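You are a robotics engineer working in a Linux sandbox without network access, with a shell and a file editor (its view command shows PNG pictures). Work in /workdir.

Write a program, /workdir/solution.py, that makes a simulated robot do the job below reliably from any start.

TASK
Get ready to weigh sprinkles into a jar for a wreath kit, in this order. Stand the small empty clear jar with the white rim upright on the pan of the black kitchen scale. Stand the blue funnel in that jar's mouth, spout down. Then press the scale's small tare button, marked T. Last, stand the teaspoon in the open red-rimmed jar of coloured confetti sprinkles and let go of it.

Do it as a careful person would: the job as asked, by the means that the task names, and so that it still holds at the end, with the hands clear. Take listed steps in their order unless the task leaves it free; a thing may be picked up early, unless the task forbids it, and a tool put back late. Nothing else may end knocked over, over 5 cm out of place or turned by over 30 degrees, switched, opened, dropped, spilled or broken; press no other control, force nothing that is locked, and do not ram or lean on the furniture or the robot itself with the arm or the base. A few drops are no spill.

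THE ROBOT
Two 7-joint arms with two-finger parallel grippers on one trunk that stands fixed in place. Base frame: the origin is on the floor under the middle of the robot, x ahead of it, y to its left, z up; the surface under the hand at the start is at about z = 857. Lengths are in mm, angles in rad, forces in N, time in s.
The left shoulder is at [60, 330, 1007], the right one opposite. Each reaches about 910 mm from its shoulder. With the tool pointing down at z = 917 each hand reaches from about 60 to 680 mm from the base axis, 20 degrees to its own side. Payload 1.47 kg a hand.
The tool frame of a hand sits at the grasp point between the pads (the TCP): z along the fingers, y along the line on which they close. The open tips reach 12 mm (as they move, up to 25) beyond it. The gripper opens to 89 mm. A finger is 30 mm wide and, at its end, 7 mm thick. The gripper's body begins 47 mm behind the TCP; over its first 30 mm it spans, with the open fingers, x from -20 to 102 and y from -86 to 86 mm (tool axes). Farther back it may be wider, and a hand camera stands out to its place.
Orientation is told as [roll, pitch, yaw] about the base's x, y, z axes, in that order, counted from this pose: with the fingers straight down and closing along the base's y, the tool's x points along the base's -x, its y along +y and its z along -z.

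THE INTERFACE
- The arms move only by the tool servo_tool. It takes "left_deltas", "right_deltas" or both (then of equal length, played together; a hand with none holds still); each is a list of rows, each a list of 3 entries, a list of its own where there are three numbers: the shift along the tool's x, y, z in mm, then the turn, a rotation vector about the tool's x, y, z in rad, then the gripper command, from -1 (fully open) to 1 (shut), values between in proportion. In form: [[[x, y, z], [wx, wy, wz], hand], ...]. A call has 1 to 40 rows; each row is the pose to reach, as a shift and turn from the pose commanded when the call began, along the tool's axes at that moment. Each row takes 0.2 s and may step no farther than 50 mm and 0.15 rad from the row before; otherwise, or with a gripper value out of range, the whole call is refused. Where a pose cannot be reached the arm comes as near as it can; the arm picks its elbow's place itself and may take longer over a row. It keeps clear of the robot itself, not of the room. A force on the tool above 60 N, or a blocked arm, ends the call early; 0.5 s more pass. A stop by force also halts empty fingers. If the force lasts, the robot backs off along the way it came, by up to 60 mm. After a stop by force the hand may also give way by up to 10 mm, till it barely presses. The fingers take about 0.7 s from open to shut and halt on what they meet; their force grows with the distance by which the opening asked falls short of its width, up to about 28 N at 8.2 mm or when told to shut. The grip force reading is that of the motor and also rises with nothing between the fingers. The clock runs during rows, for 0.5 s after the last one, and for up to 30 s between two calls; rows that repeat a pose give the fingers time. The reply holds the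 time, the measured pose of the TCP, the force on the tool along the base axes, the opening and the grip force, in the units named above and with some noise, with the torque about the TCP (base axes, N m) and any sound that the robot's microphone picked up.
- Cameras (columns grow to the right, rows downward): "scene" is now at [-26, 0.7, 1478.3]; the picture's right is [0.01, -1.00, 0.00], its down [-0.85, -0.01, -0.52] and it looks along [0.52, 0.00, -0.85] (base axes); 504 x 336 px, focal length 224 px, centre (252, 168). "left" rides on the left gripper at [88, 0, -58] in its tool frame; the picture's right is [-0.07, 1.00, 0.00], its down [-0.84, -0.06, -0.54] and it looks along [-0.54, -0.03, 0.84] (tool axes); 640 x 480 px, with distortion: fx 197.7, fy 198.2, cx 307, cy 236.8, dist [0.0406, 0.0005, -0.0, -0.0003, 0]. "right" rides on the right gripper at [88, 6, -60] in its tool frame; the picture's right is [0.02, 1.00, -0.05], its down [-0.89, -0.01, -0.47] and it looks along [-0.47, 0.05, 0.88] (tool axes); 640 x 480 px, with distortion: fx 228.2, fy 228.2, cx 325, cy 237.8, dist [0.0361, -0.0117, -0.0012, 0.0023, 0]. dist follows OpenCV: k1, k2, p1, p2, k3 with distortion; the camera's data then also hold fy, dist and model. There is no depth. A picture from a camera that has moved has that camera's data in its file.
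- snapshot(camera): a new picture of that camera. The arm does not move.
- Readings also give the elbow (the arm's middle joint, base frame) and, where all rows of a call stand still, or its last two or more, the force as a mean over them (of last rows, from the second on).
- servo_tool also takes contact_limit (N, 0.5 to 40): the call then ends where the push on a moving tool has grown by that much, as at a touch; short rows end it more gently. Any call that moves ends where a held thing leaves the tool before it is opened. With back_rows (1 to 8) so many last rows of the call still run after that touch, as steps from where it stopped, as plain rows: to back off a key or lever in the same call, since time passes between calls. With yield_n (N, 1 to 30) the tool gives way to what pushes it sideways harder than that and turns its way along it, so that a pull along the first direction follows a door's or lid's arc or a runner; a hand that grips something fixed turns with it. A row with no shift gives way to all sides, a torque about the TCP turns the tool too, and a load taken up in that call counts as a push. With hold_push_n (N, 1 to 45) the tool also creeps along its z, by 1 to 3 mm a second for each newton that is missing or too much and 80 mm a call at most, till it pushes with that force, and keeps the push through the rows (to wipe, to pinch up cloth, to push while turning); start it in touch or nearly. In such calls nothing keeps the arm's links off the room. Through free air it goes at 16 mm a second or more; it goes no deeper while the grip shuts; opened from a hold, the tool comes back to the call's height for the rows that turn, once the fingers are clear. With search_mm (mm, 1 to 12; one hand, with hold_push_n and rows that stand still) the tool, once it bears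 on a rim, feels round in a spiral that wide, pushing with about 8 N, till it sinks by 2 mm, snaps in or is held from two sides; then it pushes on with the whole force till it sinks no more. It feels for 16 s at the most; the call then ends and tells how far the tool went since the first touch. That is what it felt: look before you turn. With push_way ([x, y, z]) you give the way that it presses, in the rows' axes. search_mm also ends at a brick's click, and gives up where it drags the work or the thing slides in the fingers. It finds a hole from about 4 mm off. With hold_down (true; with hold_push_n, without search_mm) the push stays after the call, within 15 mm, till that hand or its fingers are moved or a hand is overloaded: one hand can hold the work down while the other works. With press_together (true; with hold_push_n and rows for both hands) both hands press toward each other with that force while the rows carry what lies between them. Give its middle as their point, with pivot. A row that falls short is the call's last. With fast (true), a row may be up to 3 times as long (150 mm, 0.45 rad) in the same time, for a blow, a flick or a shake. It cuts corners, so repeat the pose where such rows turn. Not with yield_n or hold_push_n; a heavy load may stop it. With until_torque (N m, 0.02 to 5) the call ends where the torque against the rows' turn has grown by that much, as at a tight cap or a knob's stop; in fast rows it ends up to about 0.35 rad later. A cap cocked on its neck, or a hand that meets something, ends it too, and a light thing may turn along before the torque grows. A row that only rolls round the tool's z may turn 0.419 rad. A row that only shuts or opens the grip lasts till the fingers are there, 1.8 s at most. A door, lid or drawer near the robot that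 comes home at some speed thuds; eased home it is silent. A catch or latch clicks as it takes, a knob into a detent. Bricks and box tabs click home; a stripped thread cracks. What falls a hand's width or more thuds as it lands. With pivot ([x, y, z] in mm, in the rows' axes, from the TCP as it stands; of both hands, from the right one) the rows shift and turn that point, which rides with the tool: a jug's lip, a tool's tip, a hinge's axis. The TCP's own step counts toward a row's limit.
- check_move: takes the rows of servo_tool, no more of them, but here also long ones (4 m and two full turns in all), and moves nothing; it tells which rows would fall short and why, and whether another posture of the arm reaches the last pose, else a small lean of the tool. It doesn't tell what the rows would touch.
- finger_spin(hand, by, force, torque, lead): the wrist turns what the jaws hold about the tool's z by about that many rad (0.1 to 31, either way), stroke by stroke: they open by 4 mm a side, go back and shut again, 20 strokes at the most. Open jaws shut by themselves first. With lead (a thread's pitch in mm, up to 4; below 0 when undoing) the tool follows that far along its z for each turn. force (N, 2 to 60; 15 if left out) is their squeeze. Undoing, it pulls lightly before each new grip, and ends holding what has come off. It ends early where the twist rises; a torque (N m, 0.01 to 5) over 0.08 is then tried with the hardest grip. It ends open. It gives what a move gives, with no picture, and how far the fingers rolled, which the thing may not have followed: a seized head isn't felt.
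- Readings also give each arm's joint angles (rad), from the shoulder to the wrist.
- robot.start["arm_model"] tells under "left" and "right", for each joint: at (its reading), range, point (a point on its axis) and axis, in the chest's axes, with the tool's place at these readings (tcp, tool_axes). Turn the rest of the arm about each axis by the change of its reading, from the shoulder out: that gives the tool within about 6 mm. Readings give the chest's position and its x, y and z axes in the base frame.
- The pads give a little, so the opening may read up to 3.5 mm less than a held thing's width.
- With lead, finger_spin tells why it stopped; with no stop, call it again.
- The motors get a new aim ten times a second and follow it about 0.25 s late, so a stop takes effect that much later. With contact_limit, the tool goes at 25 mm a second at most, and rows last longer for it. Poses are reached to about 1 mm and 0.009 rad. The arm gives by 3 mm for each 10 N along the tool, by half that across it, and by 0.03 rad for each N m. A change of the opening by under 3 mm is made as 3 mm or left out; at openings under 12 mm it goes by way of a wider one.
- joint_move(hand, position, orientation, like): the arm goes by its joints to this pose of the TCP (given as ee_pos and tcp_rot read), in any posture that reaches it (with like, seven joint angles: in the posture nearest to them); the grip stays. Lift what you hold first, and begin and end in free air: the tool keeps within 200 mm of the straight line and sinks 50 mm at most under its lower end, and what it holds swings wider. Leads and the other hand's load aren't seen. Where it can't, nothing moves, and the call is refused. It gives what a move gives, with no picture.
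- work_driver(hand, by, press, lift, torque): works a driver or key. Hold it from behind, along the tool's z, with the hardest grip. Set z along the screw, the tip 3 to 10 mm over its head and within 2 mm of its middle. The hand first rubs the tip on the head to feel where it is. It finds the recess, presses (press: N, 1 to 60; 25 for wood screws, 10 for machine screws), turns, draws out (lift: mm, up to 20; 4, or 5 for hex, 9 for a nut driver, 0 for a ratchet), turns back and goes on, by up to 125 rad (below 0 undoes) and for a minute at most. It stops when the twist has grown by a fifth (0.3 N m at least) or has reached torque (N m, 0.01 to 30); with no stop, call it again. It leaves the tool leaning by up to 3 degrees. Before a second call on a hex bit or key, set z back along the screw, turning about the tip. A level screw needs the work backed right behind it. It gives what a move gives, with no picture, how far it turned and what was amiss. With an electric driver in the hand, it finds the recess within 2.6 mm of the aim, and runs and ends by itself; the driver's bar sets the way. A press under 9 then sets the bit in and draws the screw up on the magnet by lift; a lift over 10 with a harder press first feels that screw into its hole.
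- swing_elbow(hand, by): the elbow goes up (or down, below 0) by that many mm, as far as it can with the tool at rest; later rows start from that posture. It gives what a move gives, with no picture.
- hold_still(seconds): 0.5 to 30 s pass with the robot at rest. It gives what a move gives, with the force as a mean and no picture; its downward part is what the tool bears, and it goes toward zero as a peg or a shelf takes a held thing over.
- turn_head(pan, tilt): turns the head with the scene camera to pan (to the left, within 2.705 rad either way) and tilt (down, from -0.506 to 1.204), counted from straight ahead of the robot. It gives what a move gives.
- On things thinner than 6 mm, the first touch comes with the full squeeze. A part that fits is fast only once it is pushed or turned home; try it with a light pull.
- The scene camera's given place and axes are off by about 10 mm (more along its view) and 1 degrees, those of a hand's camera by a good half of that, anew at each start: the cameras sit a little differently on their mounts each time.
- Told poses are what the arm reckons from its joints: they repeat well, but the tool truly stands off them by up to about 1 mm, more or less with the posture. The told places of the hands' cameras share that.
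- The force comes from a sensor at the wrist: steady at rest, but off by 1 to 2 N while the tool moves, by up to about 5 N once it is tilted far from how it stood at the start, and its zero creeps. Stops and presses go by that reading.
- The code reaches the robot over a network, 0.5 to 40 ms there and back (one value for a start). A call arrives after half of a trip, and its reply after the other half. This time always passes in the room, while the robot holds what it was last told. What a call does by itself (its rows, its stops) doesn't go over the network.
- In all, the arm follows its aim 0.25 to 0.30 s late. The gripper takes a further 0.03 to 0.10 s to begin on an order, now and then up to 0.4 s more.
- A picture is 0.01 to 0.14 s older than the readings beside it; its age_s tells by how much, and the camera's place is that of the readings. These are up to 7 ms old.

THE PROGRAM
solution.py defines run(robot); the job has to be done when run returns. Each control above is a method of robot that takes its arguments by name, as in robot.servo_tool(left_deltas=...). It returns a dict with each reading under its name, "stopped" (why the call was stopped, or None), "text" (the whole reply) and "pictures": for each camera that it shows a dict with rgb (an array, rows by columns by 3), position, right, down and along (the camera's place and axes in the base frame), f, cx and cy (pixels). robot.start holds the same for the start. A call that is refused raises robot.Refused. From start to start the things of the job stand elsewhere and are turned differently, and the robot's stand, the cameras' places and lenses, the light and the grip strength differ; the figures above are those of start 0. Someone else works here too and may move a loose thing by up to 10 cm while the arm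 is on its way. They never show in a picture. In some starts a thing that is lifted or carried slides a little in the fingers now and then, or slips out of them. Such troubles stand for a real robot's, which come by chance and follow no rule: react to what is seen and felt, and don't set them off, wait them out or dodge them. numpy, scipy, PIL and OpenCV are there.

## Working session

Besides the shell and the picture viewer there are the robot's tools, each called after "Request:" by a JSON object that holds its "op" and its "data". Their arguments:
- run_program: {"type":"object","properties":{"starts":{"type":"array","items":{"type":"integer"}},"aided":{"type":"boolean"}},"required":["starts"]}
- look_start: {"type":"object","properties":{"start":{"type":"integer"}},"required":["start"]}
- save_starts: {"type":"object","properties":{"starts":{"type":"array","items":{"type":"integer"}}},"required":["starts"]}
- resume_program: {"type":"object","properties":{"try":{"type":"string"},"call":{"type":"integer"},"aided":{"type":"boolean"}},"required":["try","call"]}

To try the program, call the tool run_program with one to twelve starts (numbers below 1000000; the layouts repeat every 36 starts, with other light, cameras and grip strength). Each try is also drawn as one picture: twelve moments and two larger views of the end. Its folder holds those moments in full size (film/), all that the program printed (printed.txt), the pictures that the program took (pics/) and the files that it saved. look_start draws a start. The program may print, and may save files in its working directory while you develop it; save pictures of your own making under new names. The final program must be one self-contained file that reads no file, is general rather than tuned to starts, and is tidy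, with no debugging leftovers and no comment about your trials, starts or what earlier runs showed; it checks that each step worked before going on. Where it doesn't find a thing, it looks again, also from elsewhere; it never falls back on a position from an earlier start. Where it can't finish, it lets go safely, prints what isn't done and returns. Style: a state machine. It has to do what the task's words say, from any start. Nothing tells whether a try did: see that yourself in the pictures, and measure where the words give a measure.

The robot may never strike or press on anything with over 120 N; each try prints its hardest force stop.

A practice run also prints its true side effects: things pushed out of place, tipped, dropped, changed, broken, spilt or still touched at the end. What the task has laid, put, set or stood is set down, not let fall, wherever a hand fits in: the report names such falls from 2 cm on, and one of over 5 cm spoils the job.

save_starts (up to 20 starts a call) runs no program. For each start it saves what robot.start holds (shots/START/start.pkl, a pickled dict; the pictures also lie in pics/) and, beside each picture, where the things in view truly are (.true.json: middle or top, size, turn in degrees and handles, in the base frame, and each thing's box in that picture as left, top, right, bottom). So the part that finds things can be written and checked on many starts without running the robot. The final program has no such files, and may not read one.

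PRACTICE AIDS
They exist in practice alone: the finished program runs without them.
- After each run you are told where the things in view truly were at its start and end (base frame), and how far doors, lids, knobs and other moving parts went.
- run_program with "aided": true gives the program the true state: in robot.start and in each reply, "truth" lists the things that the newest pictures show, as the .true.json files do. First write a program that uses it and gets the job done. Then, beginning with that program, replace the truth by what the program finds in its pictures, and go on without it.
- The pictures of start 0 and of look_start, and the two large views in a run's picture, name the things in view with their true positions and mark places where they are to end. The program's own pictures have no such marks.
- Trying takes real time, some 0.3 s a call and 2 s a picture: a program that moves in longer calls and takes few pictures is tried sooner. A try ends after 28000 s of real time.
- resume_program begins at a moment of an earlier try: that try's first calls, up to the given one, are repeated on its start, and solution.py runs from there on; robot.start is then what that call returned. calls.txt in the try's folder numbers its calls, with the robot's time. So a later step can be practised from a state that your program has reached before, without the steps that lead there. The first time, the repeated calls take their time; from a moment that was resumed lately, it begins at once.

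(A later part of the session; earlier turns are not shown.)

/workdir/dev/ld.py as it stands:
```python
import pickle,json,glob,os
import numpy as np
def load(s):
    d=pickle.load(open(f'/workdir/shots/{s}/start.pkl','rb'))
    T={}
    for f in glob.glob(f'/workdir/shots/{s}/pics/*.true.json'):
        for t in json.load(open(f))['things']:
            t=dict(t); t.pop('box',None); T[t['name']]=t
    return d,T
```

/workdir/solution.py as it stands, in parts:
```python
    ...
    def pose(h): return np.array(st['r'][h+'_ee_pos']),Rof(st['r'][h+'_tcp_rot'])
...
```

Request:
{"op": "run_program", "data": {"starts": [0], "aided": true}}

```text
start 0: the program ran to its end; ended at 20 s after 20 calls; force stops 0; side effects: none; picture: runs/002_start0/film.png
truly, at the start (base frame, mm): empty kit jar middle [646.0, 112.0, 888.0], turned 66.0 degrees; kitchen scale pan top [569.0, -99.0, 876.0], turned 109.0 degrees; funnel middle [314.0, -339.0, 919.0], turned 170.0 degrees; kitchen scale tare button middle [650.0, -14.0, 878.0], slid to -0.0 (shut 0.0, open 2.0); teaspoon middle [394.0, 26.0, 864.0], turned -4.0 degrees; confetti sprinkles jar middle [253.0, 432.0, 886.0], turned 138.0 degrees; kitchen scale middle [586.0, -93.0, 867.0], turned 109.0 degrees; cutting mat middle [755.0, 261.0, 857.0], turned -83.0 degrees
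truly, at the end (base frame, mm): empty kit jar middle [646.0, 112.0, 888.0], turned 66.0 degrees; kitchen scale pan top [569.0, -99.0, 876.0], turned 109.0 degrees; funnel middle [314.0, -339.0, 919.0], turned 170.0 degrees; kitchen scale tare button middle [650.0, -14.0, 878.0], slid to -0.0 (shut 0.0, open 2.0); teaspoon middle [394.0, 26.0, 864.0], turned -4.0 degrees; confetti sprinkles jar middle [253.0, 432.0, 886.0], turned 138.0 degrees; left mouse button middle [562.0, 596.0, 883.0], slid to -0.0 (shut 0.0, open 1.0); right mouse button middle [556.0, 623.0, 883.0], slid to -0.0 (shut 0.0, open 1.0); wire clip jaw middle [617.0, 527.0, 868.0], turned to -0.0 degrees (shut 0.0, open 30.0); wire clip middle [625.0, 530.0, 870.0], turned -95.0 degrees; wire clip middle [614.0, 549.0, 864.0], turned 79.0 degrees; computer mouse middle [587.0, 616.0, 877.0], turned -77.0 degrees; wire clip jaw middle [622.0, 551.0, 864.0], turned to -0.0 degrees (shut 0.0, open 30.0); kitchen scale middle [586.0, -93.0, 867.0], turned 109.0 degrees; wire clip middle [634.0, 571.0, 864.0], turned 82.0 degrees; wire clip jaw middle [642.0, 573.0, 864.0], turned to -0.0 degrees (shut 0.0, open 30.0)
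truly, parts that move: kitchen scale tare button slides from 0 (shut) to 2 (open) mm: -0 at the start, -0 to -0 on the way, -0 at the end; left mouse button slides from 0 (shut) to 1 (open) mm: -0 at the start, -0 to -0 on the way, -0 at the end; scroll wheel turns from 0 (shut) to 360 (open) degrees: 0 at the start, 0 to 0 on the way, 0 at the end; right mouse button slides from 0 (shut) to 1 (open) mm: -0 at the start, -0 to -0 on the way, -0 at the end; wire clip jaw turns from 0 (shut) to 30 (open) degrees: -0 at the start, -0 to -0 on the way, -0 at the end; wire clip jaw turns from 0 (shut) to 30 (open) degrees: -0 at the start, -0 to -0 on the way, -0 at the end; wire clip jaw turns from 0 (shut) to 30 (open) degrees: -0 at the start, -0 to -0 on the way, -0 at the end
idth': 88.9, 'right_finger_force': 0.1, 'right_joint angles': [0.724, -0.387, 0.021, 1.759, 0.007, 1.77, -2.398], 'right_elbow': [12.9, -370.2, 1298.0], "left joints allow a turn about the tool's z of": [0.698, -5.585], 'chest position': [-0.1, -0.1, 1007.0], 'chest axes': [[1.0, 0.0, 0.0001], [0.0, 1.0, 0.0], [-0.0001, 0.0, 1.0]], 'head pan, tilt': [0.009, 1.025]}
{'stopped': None, 'text': 'taken', 'taken': ''}
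go left [646. 112. 988.] [645.5, 112.6, 987.5] None [] 1.13
go left [293. 432. 996.] [292.7, 431.4, 995.1] None [] 3.12
go right [ 586.  -63. 1017.] [587.4, -62.8, 1018.2] None [] 2.46
go right [434.  26. 944.] [433.0, 25.6, 941.9] None [] 1.48
go right [ 434.   26. 1064.] [434.0, 26.3, 1064.0] None [] 1.15
go right [ 314. -209. 1059.] [313.8, -209.1, 1059.6] None [] 2.07
go right [ 374. -169.  949.] [374.2, -169.4, 949.6] None [] 1.18
go right [ 374. -169. 1119.] [372.9, -168.2, 1118.5] None [] 1.34
{'stopped': None, 'text': 'clock: 19.6\nleft_ee_pos: [292.9, 431.6, 995.0]\nleft_tcp_rot: [0.002, -0.003, 0.003]\nleft_force: [0.1, 0.2, 0.0]\nleft_moment: [-0.03, 0.01, -0.01]\nleft_grip_width: 88.9\nleft_finger_force: 0.0\nleft_joint angles: [0.873, -1.319, -0.75, 2.534, -0.744, 1.77, -2.676]\nleft_elbow: [-89.1, 563.2, 1116.9]\nright_ee_pos: [349.7, -199.6, 1150.0]\nright_tcp_rot: [0.004, -0.803, -0.002]\nright_force: [0.3, -0.2, -0.3]\nright_moment: [0.03, 0.01, 0.02]\nright_grip_width: 88.9\nright_finger_force: 0.1\nright_joint angles: [0.759, -1.072, -0.012, 2.594, -0.609, 1.058, -2.239]\nright_elbow: [-108.1, -490.1, 1194.1]\nchest position: [0.0, -0.1, 1007.0]\nchest axes: [[1.0, -0.0001, 0.0], [0.0001, 1.0, 0.0], [0.0, 0.0, 1.0]]\nhead pan, tilt: [0.009, 1.025]', 'clock': 19.6, 'left_ee_pos': [292.9, 431.6, 995.0], 'left_tcp_rot': [0.002, -0.003, 0.003], 'left_force': [0.1, 0.2, 0.0], 'left_moment': [-0.03, 0.01, -0.01], 'left_grip_width': 88.9, 'left_finger_force': 0.0, 'left_joint angles': [0.873, -1.319, -0.75, 2.534, -0.744, 1.77, -2.676], 'left_elbow': [-89.1, 563.2, 1116.9], 'right_ee_pos': [349.7, -199.6, 1150.0], 'right_tcp_rot': [0.004, -0.803, -0.002], 'right_force': [0.3, -0.2, -0.3], 'right_moment': [0.03, 0.01, 0.02], 'right_grip_width': 88.9, 'right_finger_force':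 0.1, 'right_joint angles': [0.759, -1.072, -0.012, 2.594, -0.609, 1.058, -2.239], 'right_elbow': [-108.1, -490.1, 1194.1], 'chest position': [0.0, -0.1, 1007.0], 'chest axes': [[1.0, -0.0001, 0.0], [0.0001, 1.0, 0.0], [0.0, 0.0, 1.0]], 'head pan, tilt': [0.009, 1.025]}
```

```bash
cd /workdir/runs/002_start0; ls . pics; cut -c1-600 printed.txt | head -7; sed -n 7p printed.txt | cut -c600-1100;  cut -c1-150 calls.txt
```

```text
.:
calls.txt
film
film.png
log.pkl
pics
printed.txt
solution.py

pics:
000_left.json
000_left.png
000_right.json
000_right.png
000_scene.json
000_scene.png
004_left.json
004_left.png
006_left.json
006_left.png
007_right.json
007_right.png
010_left.json
010_left.png
012_right.json
012_right.png
014_right.json
014_right.png
019_right.json
019_right.png
023_scene.json
023_scene.png
/workdir/runs/002_start0 True 3.13.15 (main, Aug  5 2026, 12:25:43) [GCC 15.3.0] 2
['Refused', 'start']
[{'name': 'empty kit jar', 'centre': [646.0, 112.0, 888.0], 'size': [52.0, 52.0, 60.0], 'yaw': 66.0, 'tilt': 0, 'foot_top_z': [858.0, 918.0]}, {'name': 'kitchen scale pan', 'top': [569.0, -99.0, 876.0], 'size': [146.0, 140.0], 'yaw': 109.0}, {'name': 'funnel', 'centre': [314.0, -339.0, 919.0], 'size': [135.0, 115.0, 125.0], 'yaw': 170.0, 'tilt': 0, 'foot_top_z': [856.0, 981.0]}, {'name': 'kitchen scale tare button', 'centre': [650.0, -14.0, 878.0], 'handles': [[650.0, -14.0, 879.0]], 'moves': 'slides', 'axis': [0.0, 0.0, -1.0], 'now': -0.0, 'shut_open': [0.0, 2.0]}, {'name': 'teaspoon', 'centr
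{'stopped': None, 'text': 'every row is in reach', 'every row is in reach': '', 'truth': [{'name': 'empty kit jar', 'centre': [646.0, 112.0, 888.0], 'size': [52.0, 52.0, 60.0], 'yaw': 66.0, 'tilt': 0, 'foot_top_z': [858.0, 918.0]}, {'name': 'kitchen scale pan', 'top': [569.0, -99.0, 876.0], 'size': [146.0, 140.0], 'yaw': 109.0}, {'name': 'funnel', 'centre': [314.0, -339.0, 919.0], 'size': [135.0, 115.0, 125.0], 'yaw': 170.0, 'tilt': 0, 'foot_top_z': [856.0, 981.0]}, {'name': 'kitchen scale tare button', 'centre': [650.0, -14.0, 878.0], 'handles': [[650.0, -14.0, 879.0]], 'moves': 'slides', 'ax
{'stopped': None, 'text': 'left hand would fall short: row 8, 9, 10, 11, 12, 13, 14, 15, 16 (row 8: joint 1 at its end (1 is at the shoulder); short by 30.0 mm and 0.0 rad; no clear posture reaches the last pose from here)', 'left hand would fall short': 'row 8, 9, 10, 11, 12, 13, 14, 15, 16 (row 8: joint 1 at its end (1 is at the shoulder); short by 30.0 mm and 0.0 rad; no clear posture reaches the last pose from here)'}
go left [646. 112. 988.] [646.0, 111.6, 988.2] None [] 2.28
{'stopped': None, 'text': "clock: 2.4\nleft_ee_pos: [646.0, 111.6, 988.2]\nleft_tcp_rot: [0.002, 0.002, -0.002]\nleft_force: [-0.2, -0.3, 1.0]\nleft_moment: [0.03, -0.04, 0.0]\nleft_grip_width: 88.9\nleft_finger_force: 0.0\nleft_joint angles: [2.847, -0.862, -1.95, 1.176, -0.784, 1.566, -2.409]\nleft_elbow: [298.9, 352.1, 1183.0]\nright_ee_pos: [303.6, -101.7, 1195.5]\nright_tcp_rot: [0.0, 0.0, 0.0]\nright_force: [0.0, -0.1, 0.1]\nright_moment: [0.02, 0.0, 0.0]\nright_grip_width: 88.9\nright_finger_force: 0.1\nright_joint angles: [0.724, -0.387, 0.021, 1.759, 0.007, 1.77, -2.398]\nright_elbow:
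: [12.9, -370.2, 1298.0]\nleft joints allow a turn about the tool's z of: [0.698, -5.585]\nchest position: [-0.1, -0.1, 1007.0]\nchest axes: [[1.0, 0.0, 0.0001], [0.0, 1.0, 0.0], [-0.0001, 0.0, 1.0]]\nhead pan, tilt: [0.009, 1.025]", 'clock': 2.4, 'left_ee_pos': [646.0, 111.6, 988.2], 'left_tcp_rot': [0.002, 0.002, -0.002], 'left_force': [-0.2, -0.3, 1.0], 'left_moment': [0.03, -0.04, 0.0], 'left_grip_width': 88.9, 'left_finger_force': 0.0, 'left_joint angles': [2.847, -0.862, -1.95, 1.176, -0.78
1 0.0 s check_move
2 0.1 s check_move
3 2.4 s servo_tool
4 2.4 s snapshot
5 3.7 s servo_tool
6 3.7 s snapshot
7 3.7 s snapshot
8 7.2 s servo_tool
9 7.2 s snapshot
10 9.8 s servo_tool
11 9.8 s snapshot
12 11.5 s servo_tool
13 11.6 s snapshot
14 12.9 s servo_tool
15 15.2 s servo_tool
16 16.5 s servo_tool
17 16.5 s snapshot
18 18.1 s servo_tool
19 19.6 s joint_move
20 19.6 s snapshot
```

```bash
cd /workdir; cat > dev/mont.py <<'E'
import sys
from PIL import Image
out=sys.argv[1]; cols=int(sys.argv[2]); w=int(sys.argv[3]); fs=sys.argv[4:]
ims=[Image.open(f).convert('RGB') for f in fs]
ims=[i.resize((w,int(i.height*w/i.width)),Image.LANCZOS) for i in ims]
h=max(i.height for i in ims)
im=Image.new('RGB',(w*cols,h*((len(ims)+cols-1)//cols)))
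for k,i in enumerate(ims): im.paste(i,((k%cols)*w,(k//cols)*h))
im.save(out)
E
cd runs/002_start0/pics; python3 /workdir/dev/mont.py /workdir/pics/a.png 2 640 004*.png 006*.png 010*.png 012*.png 014*.png 019*.png
```

```text
(no output)
```

View /workdir/pics/a.png

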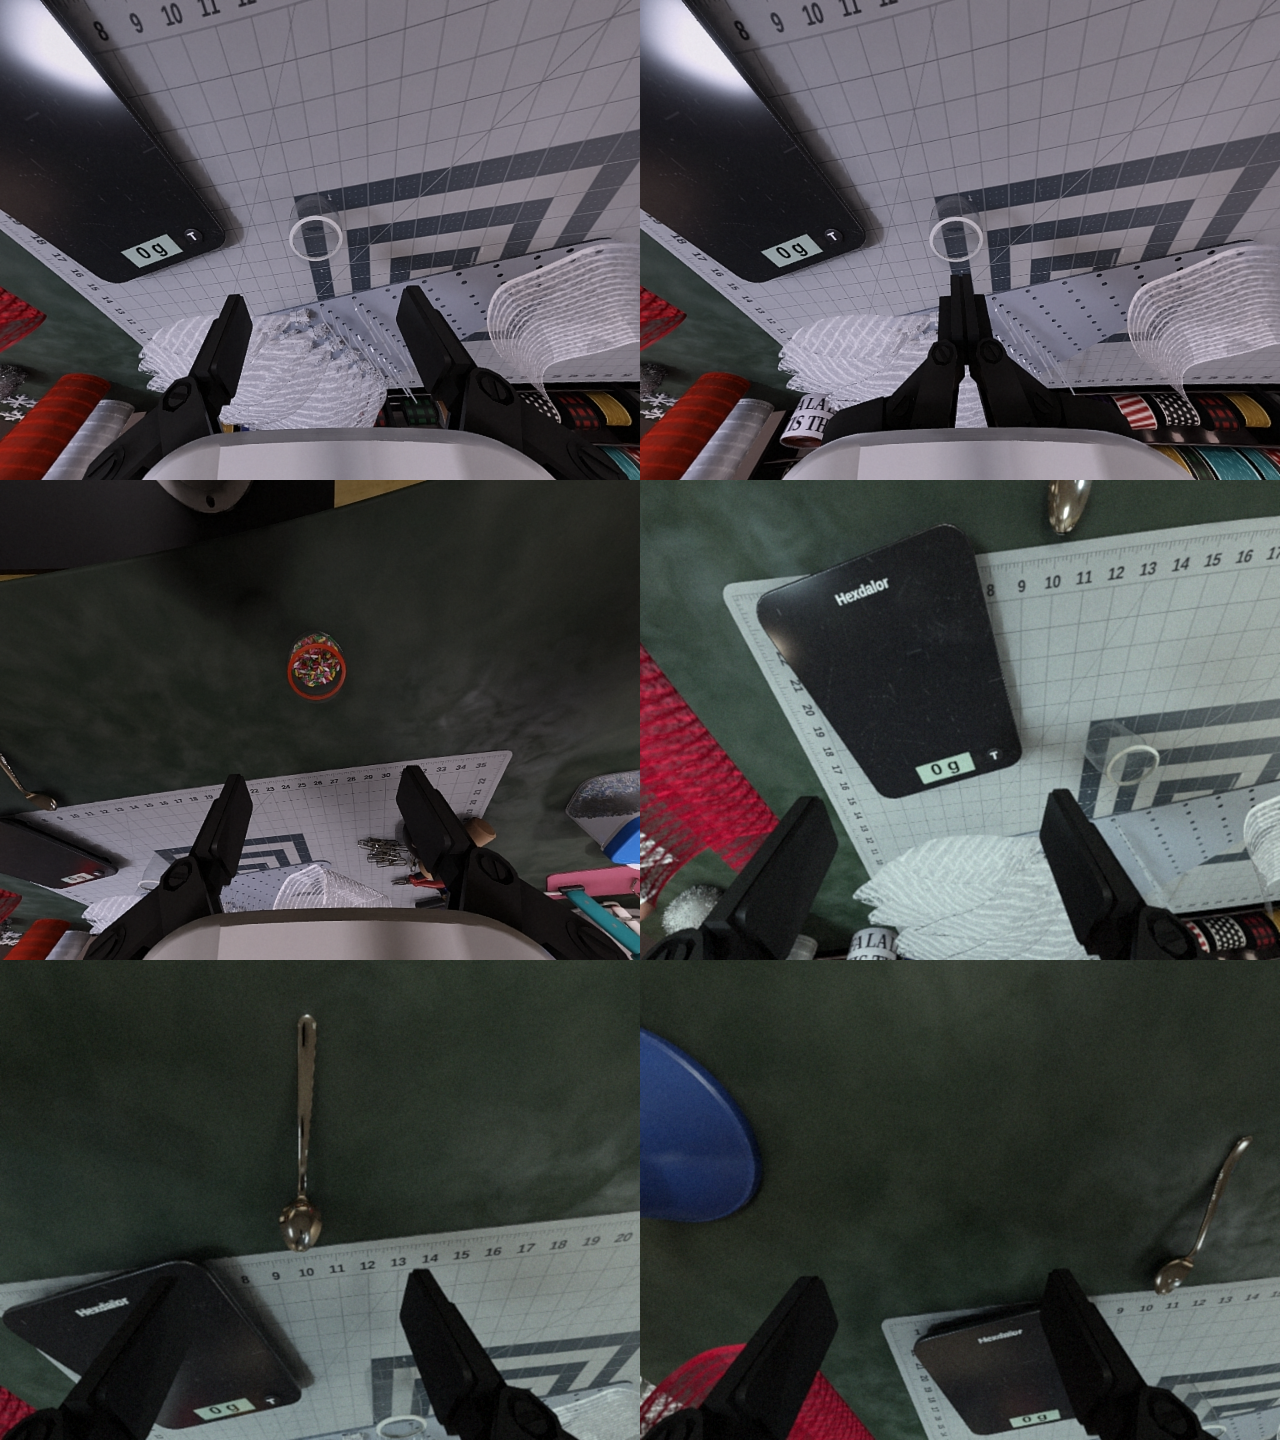

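View /workdir/runs/002_start0/film.png

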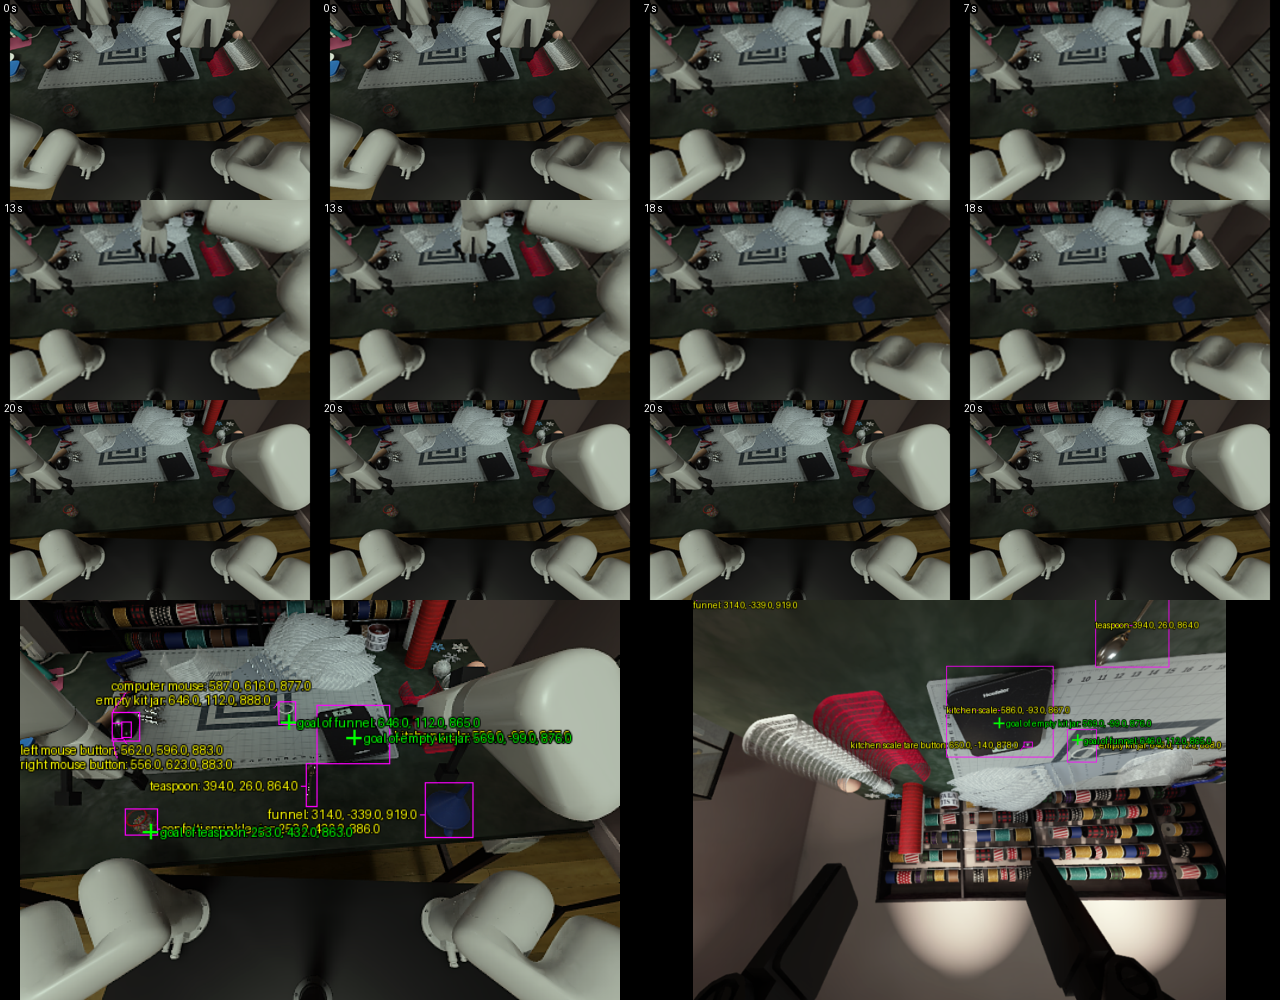

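```bash
cd /workdir; cat > dev/p1_base.py <<'E'
import enum
import itertools
from dataclasses import dataclass, replace

import cv2
import numpy as np
from scipy import ndimage, optimize
from scipy.spatial.transform import Rotation

UP = np.array([0.0, 0.0, 1.0])
TOOL_DOWN = np.diag([-1.0, 1.0, -1.0])
FULL_OPENING = 89.0
DEG = np.pi / 180


class Setback(Exception):
    """A step did not work out; the state machine looks again and retries."""


# ---------------------------------------------------------------- geometry

def unit(v):
    return v / np.linalg.norm(v, axis=-1, keepdims=True)


def heading(angle):
    return np.array([np.cos(angle), np.sin(angle), 0.0])


def bearing(v):
    return float(np.arctan2(v[1], v[0]))


def wrap(angle):
    return (angle + np.pi) % (2 * np.pi) - np.pi


def turn(rotation_vector):
    return Rotation.from_rotvec(rotation_vector).as_matrix()


def angle_between(a, b):
    return float(np.arccos(np.clip(unit(a) @ unit(b), -1, 1)))


def swing(a, b):
    """The smallest rotation that takes direction a to direction b."""
    normal = np.cross(a, b)
    return turn(normal / (np.linalg.norm(normal) + 1e-12) * angle_between(a, b))


def level_distance(a, b):
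    return float(np.hypot(a[0] - b[0], a[1] - b[1]))


def at_height(point, z):
    return np.array([point[0], point[1], z])


def axes_from(z, x_hint):
    """Axes as columns, with the given z and with x as near to the hint as can be."""
    z = unit(z)
    y = unit(np.cross(z, x_hint))
    return np.column_stack([np.cross(y, z), y, z])


def leaning_tool(azimuth, lean):
    """Tool axes with the fingers leaning towards the azimuth and the camera on that side."""
    return axes_from(np.sin(lean) * heading(azimuth) - np.cos(lean) * UP,
                     np.cos(lean) * heading(azimuth) + np.sin(lean) * UP)


@dataclass(frozen=True)
class Pose:
    p: np.ndarray
    R: np.ndarray

    def __matmul__(self, other):
        return Pose(self.p + self.R @ other.p, self.R @ other.R)

    def inverse(self):
        return Pose(-self.R.T @ self.p, self.R.T)

    def apply(self, points):
        return np.asarray(points, float) @ self.R.T + self.p

    def shifted(self, offset):
        return Pose(self.p + offset, self.R)

    def backed(self, distance):
        return self.shifted(-distance * self.R[:, 2])

    def turned(self, rotation, about):
        return Pose(about + rotation @ (self.p - about), rotation @ self.R)


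# ---------------------------------------------------------------- kinematics

class Chain:
    """Forward and inverse kinematics of one arm, for many postures at once."""

    # Spheres (x, y, z, radius) in the tool's axes that cover wrist, gripper and camera.
    HAND = np.array([[0, 0, -250, 55], [0, 0, -200, 50], [0, 0, -150, 48], [0, 22, -105, 42],
                     [0, -22, -105, 42], [0, 50, -62, 26], [0, -50, -62, 26], [0, 0, -66, 26],
                     [50, 0, -85, 25], [85, 0, -66, 26]], float)

    def __init__(self, model, chest):
        self.at = np.array(model["at"])
        self.low, self.high = np.array(model["range"]).T
        self.points = chest.apply(model["point"])
        self.axes = unit(np.array(model["axis"])) @ chest.R.T
        self.tool = chest @ Pose(np.array(model["tcp"]), np.array(model["tool_axes"]).T)
        self.shoulder = self.points[0]

    def forward(self, q):
        """TCP positions, tool axes, joint points and joint axes for postures q (n by 7)."""
        rotation = np.broadcast_to(np.eye(3), (len(q), 3, 3))
        shift = np.zeros((len(q), 3))
        points, axes = [], []
        for point, axis, change in zip(self.points, self.axes, (q - self.at).T):
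            points.append(rotation @ point + shift)
            axes.append(rotation @ axis)
            rotation = rotation @ turn(change[:, None] * axis)
            shift = points[-1] - rotation @ point
        return (rotation @ self.tool.p + shift, rotation @ self.tool.R,
                np.stack(points, 1), np.stack(axes, 1))

    def solve(self, poses, seeds, steps=30):
        """Postures for the poses, each reached from its seed, and which of them are exact."""
        goal_p = np.array([pose.p for pose in poses])
        goal_R = np.array([pose.R for pose in poses])
        q = np.array(seeds, float)
        for _ in range(steps):
            p, R, points, axes = self.forward(q)
            twist = Rotation.from_matrix(goal_R @ R.transpose(0, 2, 1)).as_rotvec()
            error = np.concatenate([(goal_p - p) / 300, twist], 1)
            columns = np.concatenate([np.cross(axes, p[:, None] - points) / 300, axes], 2)
            normal = columns.transpose(0, 2, 1) @ columns + 1e-3 * np.eye(6)
            step = (columns @ np.linalg.solve(normal, error[..., None]))[..., 0]
            step /= np.maximum(1, np.abs(step).max(1, keepdims=True) / 0.4)
            q = np.clip(q + step, self.low + 0.03, self.high - 0.03)
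        return q, np.abs(error).max(1) < 3e-3

    def seeds(self, pose):
        """Elbow-up postures that face the pose, with the wrist turned in several ways."""
        facing = bearing(pose.backed(200).p - self.shoulder) * self.axes[0][2]
        return [[facing + swivel, -0.4, -swivel, 1.7, roll, 1.3, spin]
                for swivel, roll in ((0, 0), (0.7, 0), (-0.7, 0), (0, 1.4), (0, -1.4))
                for spin in (-2.0, 0.0, 2.0)]

    def spheres(self, q):
        """Centres (n by m by 3) and radii of spheres that cover the arm from the elbow on."""
        p, R, points, _ = self.forward(q)
        hand = p[:, None] + self.HAND[:, :3] @ R.transpose(0, 2, 1)
        share = np.linspace(0, 1, 5)[None, :, None]
        forearm = points[:, 3:4] * (1 - share) + points[:, 4:5] * share
        return (np.concatenate([forearm, hand], 1),
                np.concatenate([[80, 80, 70, 65, 65], self.HAND[:, 3]]))

    def strain(self, q):
        """How awkward the postures are: near the joints' ends, stretched out or elbow low."""
        margin = np.minimum(q - self.low, self.high - q)
        _, _, points, _ = self.forward(q)
        reach = np.linalg.norm(points[:, 4] - self.shoulder, axis=1)
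        elbow_height = points[:, 3, 2] - self.shoulder[2]
        return ((np.maximum(0, 1 - margin / 0.45) ** 2).sum(1) * 6
                + (np.maximum(0, reach - 600) / 30) ** 2
                + (np.maximum(0, 260 - reach) / 40) ** 2
                + (np.maximum(0, 120 - elbow_height) / 80) ** 2
                + 0.3 * q[:, 2] ** 2 + 0.1 * q[:, 4] ** 2)
E
cat > dev/t1.py <<'E'
import sys,time; sys.path.insert(0,'/workdir/dev')
from ld import *
exec(open('/workdir/dev/p1_base.py').read())
np.set_printoptions(precision=3,suppress=True,linewidth=150)
d,T=load(0)
chest=Pose(np.array(d['chest position']),np.array(d['chest axes']).T)
L=Chain(d['arm_model']['left'],chest);Rr=Chain(d['arm_model']['right'],chest)
print(L.forward(np.array([[2.847, -0.862, -1.95, 1.176, -0.784, 1.566, -2.409]]))[:2])
print(Rr.forward(np.array([[0.759, -1.072, -0.012, 2.594, -0.609, 1.058, -2.239]]))[:2])
q=L.at[None]
for s in np.linspace(0,1,20):
    q,ok=L.solve([Pose(L.tool.p*(1-s)+s*np.array([646,112,988.]),TOOL_DOWN)],q,4)
print(q,ok)
for s in np.linspace(0,1,20):
    q,ok=L.solve([Pose(np.array([293,432,996.])*s+(1-s)*np.array([646,112,988.]),TOOL_DOWN)],q,4)
print(q,ok,'true [0.873, -1.319, -0.75, 2.534, -0.744, 1.77, -2.676]')
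for C,p in ((L,[646,112,888.]),(L,[598,-230,908.]),(L,[490,100,888.]),(Rr,[314,-339,960.]),(Rr,[224,-272,960.])):
    p=np.array(p); P=Pose(p,leaning_tool(bearing(p-C.shoulder),35*DEG)); S=C.seeds(P)
    t=time.time(); q,ok=C.solve([P]*len(S),S); c=C.strain(q)+1e3*~ok; i=np.argmin(c); print(p,ok.sum(),q[i],c[i],time.time()-t, C.forward(q[i:i+1])[2][0,3:5].ravel())
E
python3 dev/t1.py
```

```text
(array([[645.861, 111.668, 987.685]]), array([[[-1.   ,  0.003, -0.002],
        [ 0.003,  1.   ,  0.004],
        [ 0.002,  0.004, -1.   ]]]))
(array([[ 349.736, -199.96 , 1149.886]]), array([[[-0.695,  0.002,  0.719],
        [ 0.003,  1.   ,  0.001],
        [-0.719,  0.003, -0.695]]]))
[[ 2.846 -0.849 -1.967  1.184 -0.765  1.552 -2.413]] [ True]
[[ 0.855 -1.301 -0.748  2.531 -0.731  1.759 -2.696]] [ True] true [0.873, -1.319, -0.75, 2.534, -0.744, 1.77, -2.676]
[646. 112. 888.] 15 [ 0.356  0.34  -0.     2.128 -0.001  0.063  0.001] 5.502468239207795e-08 0.009466409683227539 [ 197.871  278.583 1265.812  455.012  183.012 1046.583]
[ 598. -230.  908.] 15 [ 0.805  0.766  0.     1.361 -0.     0.403  0.   ] 1.8046807526680323e-08 0.008591890335083008 [ 226.938  156.092 1181.781  456.798  -83.095 1066.583]
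[490. 100. 888.] 15 [ 0.489 -0.034  0.002  2.64  -0.002 -0.075  0.001] 9.863400053077507e-07 0.00819253921508789 [  97.436  309.829 1301.655  310.334  196.121 1046.583]
[ 314. -339.  960.] 0 [-0.035 -1.611  0.001  3.129  0.001  0.941  0.   ] 1014.8286509785836 0.008016109466552734 [-234.708 -319.754 1047.719  103.005 -331.452 1143.195]
[ 224. -272.  960.] 0 [ 0.345 -1.995 -0.     3.129 -0.003  1.595  0.004] 1024.8292328326809 0.008107662200927734 [-211.661 -427.821  934.411   49.594 -333.86  1149.401]
```

```bash
cd /workdir; cat > dev/p2_arm.py <<'E'


@dataclass
class Room:
    """What the arms keep clear of: the table and upright cylinders (centre, radius, height)."""
    table: float
    posts: list

    def clearance(self, centres, radii):
        gap = centres[..., 2] - self.table - radii
        for centre, radius, height in self.posts:
            aside = np.linalg.norm(centres[..., :2] - centre[:2], axis=-1) - radius
            above = centres[..., 2] - self.table - height
            gap = np.minimum(gap, np.hypot(np.maximum(aside, 0), np.maximum(above, 0)) - radii)
        return gap.min(-1)


# ---------------------------------------------------------------- the robot

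class Link:
    """Calls the robot and keeps its newest readings."""

    def __init__(self, robot):
        self.robot = robot
        self.readings = dict(robot.start)

    def call(self, control, **arguments):
        try:
            reply = getattr(self.robot, control)(**arguments)
        except self.robot.Refused as refusal:
            raise Setback(f"{control} was refused: {refusal}") from refusal
        self.readings.update(reply)
        return reply


class Arm:
    """One arm with its gripper and its camera."""

    def __init__(self, link, side):
        self.link, self.side = link, side
        start = link.readings
        chest = Pose(np.array(start["chest position"]), np.array(start["chest axes"]).T)
        self.chain = Chain(start["arm_model"][side], chest)
        self.opening = FULL_OPENING
        self.mount_error = np.zeros(6)

    def reading(self, name):
        return np.array(self.link.readings[f"{self.side}_{name}"], float)

    @property
    def pose(self):
        rotation = Rotation.from_euler("xyz", self.reading("tcp_rot")).as_matrix()
        return Pose(self.reading("ee_pos"), rotation @ TOOL_DOWN)

    @property
    def posture(self):
        return self.reading("joint angles")

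    @property
    def width(self):
        return float(self.reading("grip_width"))

    def look(self):
        self.link.call("hold_still", seconds=0.5)
        picture = self.link.call("snapshot", camera=self.side)["pictures"][self.side]
        return View(picture, self.mount_error, self.pose, self.width)

    def servo(self, steps, **options):
        """Plays rows given as (shift, turn, opening); returns why they were stopped, if so."""
        rows = [[[float(v) for v in shift], [float(v) for v in twist],
                 float(np.clip(1 - 2 * opening / FULL_OPENING, -1, 1))]
                for shift, twist, opening in steps]
        return self.link.call("servo_tool", **{f"{self.side}_deltas": rows}, **options)["stopped"]

    def slide(self, goal, step=30.0, turn_step=0.11, **options):
        """Moves straight to the goal; returns why it stopped short, if it did."""
        change = self.pose.inverse() @ goal
        twist = Rotation.from_matrix(change.R).as_rotvec()
        count = max(np.linalg.norm(change.p) / step, np.linalg.norm(twist) / turn_step)
        shares = np.linspace(0, 1, min(int(count) + 2, 40))[1:]
        return self.servo([(s * change.p, s * twist, self.opening) for s in [*shares, 1]],
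                          **options)

    def move(self, goal, **options):
        stopped = self.slide(goal, **options)
        if stopped or np.linalg.norm(self.pose.p - goal.p) > 8:
            raise Setback(f"the {self.side} hand fell short of its goal ({stopped})")

    def grip(self, opening, rows=1):
        """Drives the fingers to an opening, the more slowly the more rows it takes."""
        still = np.zeros(3)
        openings = np.linspace(self.width, opening, rows + 1)[1:]
        self.opening = opening
        self.servo([(still, still, value) for value in [*openings, opening]])

    def swing_to(self, goal, posture):
        """Goes to the goal by the joints."""
        angles = Rotation.from_matrix(goal.R @ TOOL_DOWN).as_euler("xyz")
        reply = self.link.call("joint_move", hand=self.side, position=goal.p.tolist(),
                               orientation=angles.tolist(), like=posture.tolist())
        if reply["stopped"]:
            raise Setback(f"the {self.side} arm was stopped on its way ({reply['stopped']})")
E
cat > dev/p3_view.py <<'E'


# ---------------------------------------------------------------- pictures

@dataclass
class Sheet:
    """A square level sheet in the room, sampled like a picture: columns along x, rows along y."""
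    centre: np.ndarray
    reach: float
    pitch: float

    @property
    def size(self):
        return 2 * int(self.reach / self.pitch) + 1

    def to_room(self, pixels):
        offset = (np.asarray(pixels, float) - self.size // 2) * self.pitch
        return self.centre + np.concatenate([offset, np.zeros_like(offset[..., :1])], -1)

    def to_pixels(self, points):
        return (np.asarray(points) - self.centre)[..., :2] / self.pitch + self.size // 2

    def points(self):
        return self.to_room(np.stack(np.meshgrid(*[np.arange(self.size)] * 2), -1))


class View:
    """A picture with its camera; for a hand camera also the tool's pose and opening."""

    def __init__(self, picture, mount_error=np.zeros(6), tool=None, opening=0.0):
        self.rgb = np.ascontiguousarray(picture["rgb"], np.uint8)
        self.tool, self.opening = tool, opening
        self.matrix = np.array([[picture["f"], 0, picture["cx"] - 0.5],
                                [0, picture.get("fy", picture["f"]), picture["cy"] - 0.5],
                                [0, 0, 1]], float)
        self.distortion = np.array(picture.get("dist", np.zeros(5)), float)
        self.told = Pose(np.array(picture["position"], float),
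                         axes_from(np.array(picture["along"]), np.array(picture["right"])))
        self.correct(mount_error)

    def correct(self, mount_error):
        self.camera = self.told @ Pose(mount_error[:3], turn(mount_error[3:]))

    def project(self, points):
        """Pixels of points in the room; far outside the picture for what the lens can't see."""
        local = (np.asarray(points, float) - self.camera.p) @ self.camera.R
        depth = np.maximum(local[..., 2], 1e-3)
        x, y = local[..., 0] / depth, local[..., 1] / depth
        limit = np.maximum(1, np.hypot(x, y) / 2.2)
        x, y = x / limit, y / limit
        k1, k2, p1, p2, k3 = self.distortion
        r2 = x * x + y * y
        gain = 1 + r2 * (k1 + r2 * (k2 + r2 * k3))
        bent = np.stack([x * gain + 2 * p1 * x * y + p2 * (r2 + 2 * x * x),
                         y * gain + 2 * p2 * x * y + p1 * (r2 + 2 * y * y)], -1)
        bent *= np.minimum(limit, 20)[..., None]
        return bent * self.matrix.diagonal()[:2] + self.matrix[:2, 2]

    def local_rays(self, pixels):
        flat = cv2.undistortPointsIter(np.asarray(pixels, float).reshape(-1, 1, 2), self.matrix,
                                       self.distortion, None, None,
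                                       (cv2.TERM_CRITERIA_COUNT, 20, 0))[:, 0]
        return unit(np.column_stack([flat, np.ones(len(flat))]))

    def on_level(self, pixels, z):
        """Where the rays through the pixels meet the level z."""
        rays = self.local_rays(pixels) @ self.camera.R.T
        return self.camera.p + rays * ((z - self.camera.p[2]) / np.minimum(rays[:, 2:], -1e-6))

    def sample(self, image, points, border=0):
        """Values of an image of this view at points in the room (an array n by m by 3)."""
        pixels = self.project(points).astype(np.float32)
        return cv2.remap(image, pixels[..., 0], pixels[..., 1], cv2.INTER_LINEAR,
                         borderValue=border)

    def unhidden(self):
        """Mask of the pixels that the hand's own fingers and body don't cover."""
        mask = np.full(self.rgb.shape[:2], 255, np.uint8)
        if self.tool is None:
            return mask
        half, tip = self.opening / 2, 27 - 12 * (self.opening / FULL_OPENING) ** 2
        boxes = [((-22, 22), (-95, 95), (-75, -45))]
        for side in (-1, 1):
            boxes += [((-18, 18), (side * (half - 2), side * (half + 13)), (-50, tip)),
                      ((-20, 20), (side * (half - 2), side * (half + 27)), (-60, tip - 40)),
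                      ((-20, 20), (side * (half - 2), side * (half + 50)), (-65, tip - 54))]
        for box in boxes:
            corners = self.project(self.tool.apply(list(itertools.product(*box))))
            cv2.fillConvexPoly(mask, cv2.convexHull(corners.astype(np.int32)), 0)
        return mask

    def from_above(self, sheet):
        """The picture laid onto a sheet, and the mask of what of the sheet it shows."""
        layers = self.sample(np.dstack([self.rgb, self.unhidden()]), sheet.points())
        return np.ascontiguousarray(layers[..., :3]), layers[..., 3] == 255
E
cat > dev/rec.py <<'E'
import pickle
LOG=[]
def record(Arm):
    old=Arm.look
    def look(self,*a,**k):
        v=old(self,*a,**k)
        r=self.link.readings
        LOG.append(dict(side=self.side,picture=r['pictures'][self.side],p=self.pose.p,R=self.pose.R,width=self.width,truth=r.get('truth'),mount=self.mount_error.copy(),tag=getattr(self.link,'tag',None)))
        return v
    Arm.look=look
def save(): pickle.dump(LOG,open('log.pkl','wb'))
E
cat > solution.py <<'E'
import sys; sys.path.insert(0,'/workdir/dev')
for f in('p1_base','p2_arm','p3_view'): exec(open(f'/workdir/dev/{f}.py').read())
import rec; rec.record(Arm)
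np.set_printoptions(precision=2,suppress=True,linewidth=150)
def run(robot):
    link=Link(robot); L=Arm(link,'left'); R=Arm(link,'right')
    T={t['name']:t for t in robot.start['truth']}
    def go(A,P):
        S=A.chain.seeds(P); q,ok=A.chain.solve([P]*len(S),S); c=A.chain.strain(q)+1e3*~ok+0.02*((q-A.posture)**2).sum(1); i=np.argmin(c)
        t=link.readings['clock']
        try: A.swing_to(P,q[i])
        except Setback as e: print(e)
        print(A.side,P.p,round(c[i],2),q[i],A.posture,round(link.readings['clock']-t,1))
    def cam(A,target,az,lean,dist):
        Rm=leaning_tool(az*DEG,lean*DEG)
        go(A,Pose(np.array(target)-Rm@(np.array([88,0,-58])+dist*np.array([-.5,0,.866])),Rm)); A.look()
    z=858
    go(R,Pose(np.array([380,-420,1150.]),leaning_tool(0,10*DEG)))
    cam(L,[600,170,z],-15,28,330); cam(L,[560,100,z],-80,10,280);cam(L,[560,100,z],60,5,280); cam(L,[580,100,z],-20,50,270); cam(L,[360,150,z],-30,10,340)
    j=np.array(T['empty kit jar']['centre']); cam(L,j,-20,30,150)
    j=np.array(T['teaspoon']['centre']); cam(L,j,T['teaspoon']['yaw']-90,-15,170); cam(L,j,T['teaspoon']['yaw']-90,30,170)
    L.move(L.pose.shifted([0,0,150]))
    go(L,Pose(np.array([380,420,1150.]),leaning_tool(0,10*DEG)))
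    cam(R,[560,-130,z],15,28,330); cam(R,[560,50,z],80,10,280);cam(R,[560,50,z],-60,5,280); cam(R,[580,50,z],30,50,270); cam(R,[340,-280,z],20,0,380)
    j=np.array(T['funnel']['centre']); cam(R,j+[0,0,20],90,-20,260)
    R.move(R.pose.shifted([0,0,50]))
    j=np.array(T['kitchen scale']['centre']); cam(R,j,20,30,200)
    rec.save()
E
```

```text
(no output)
```

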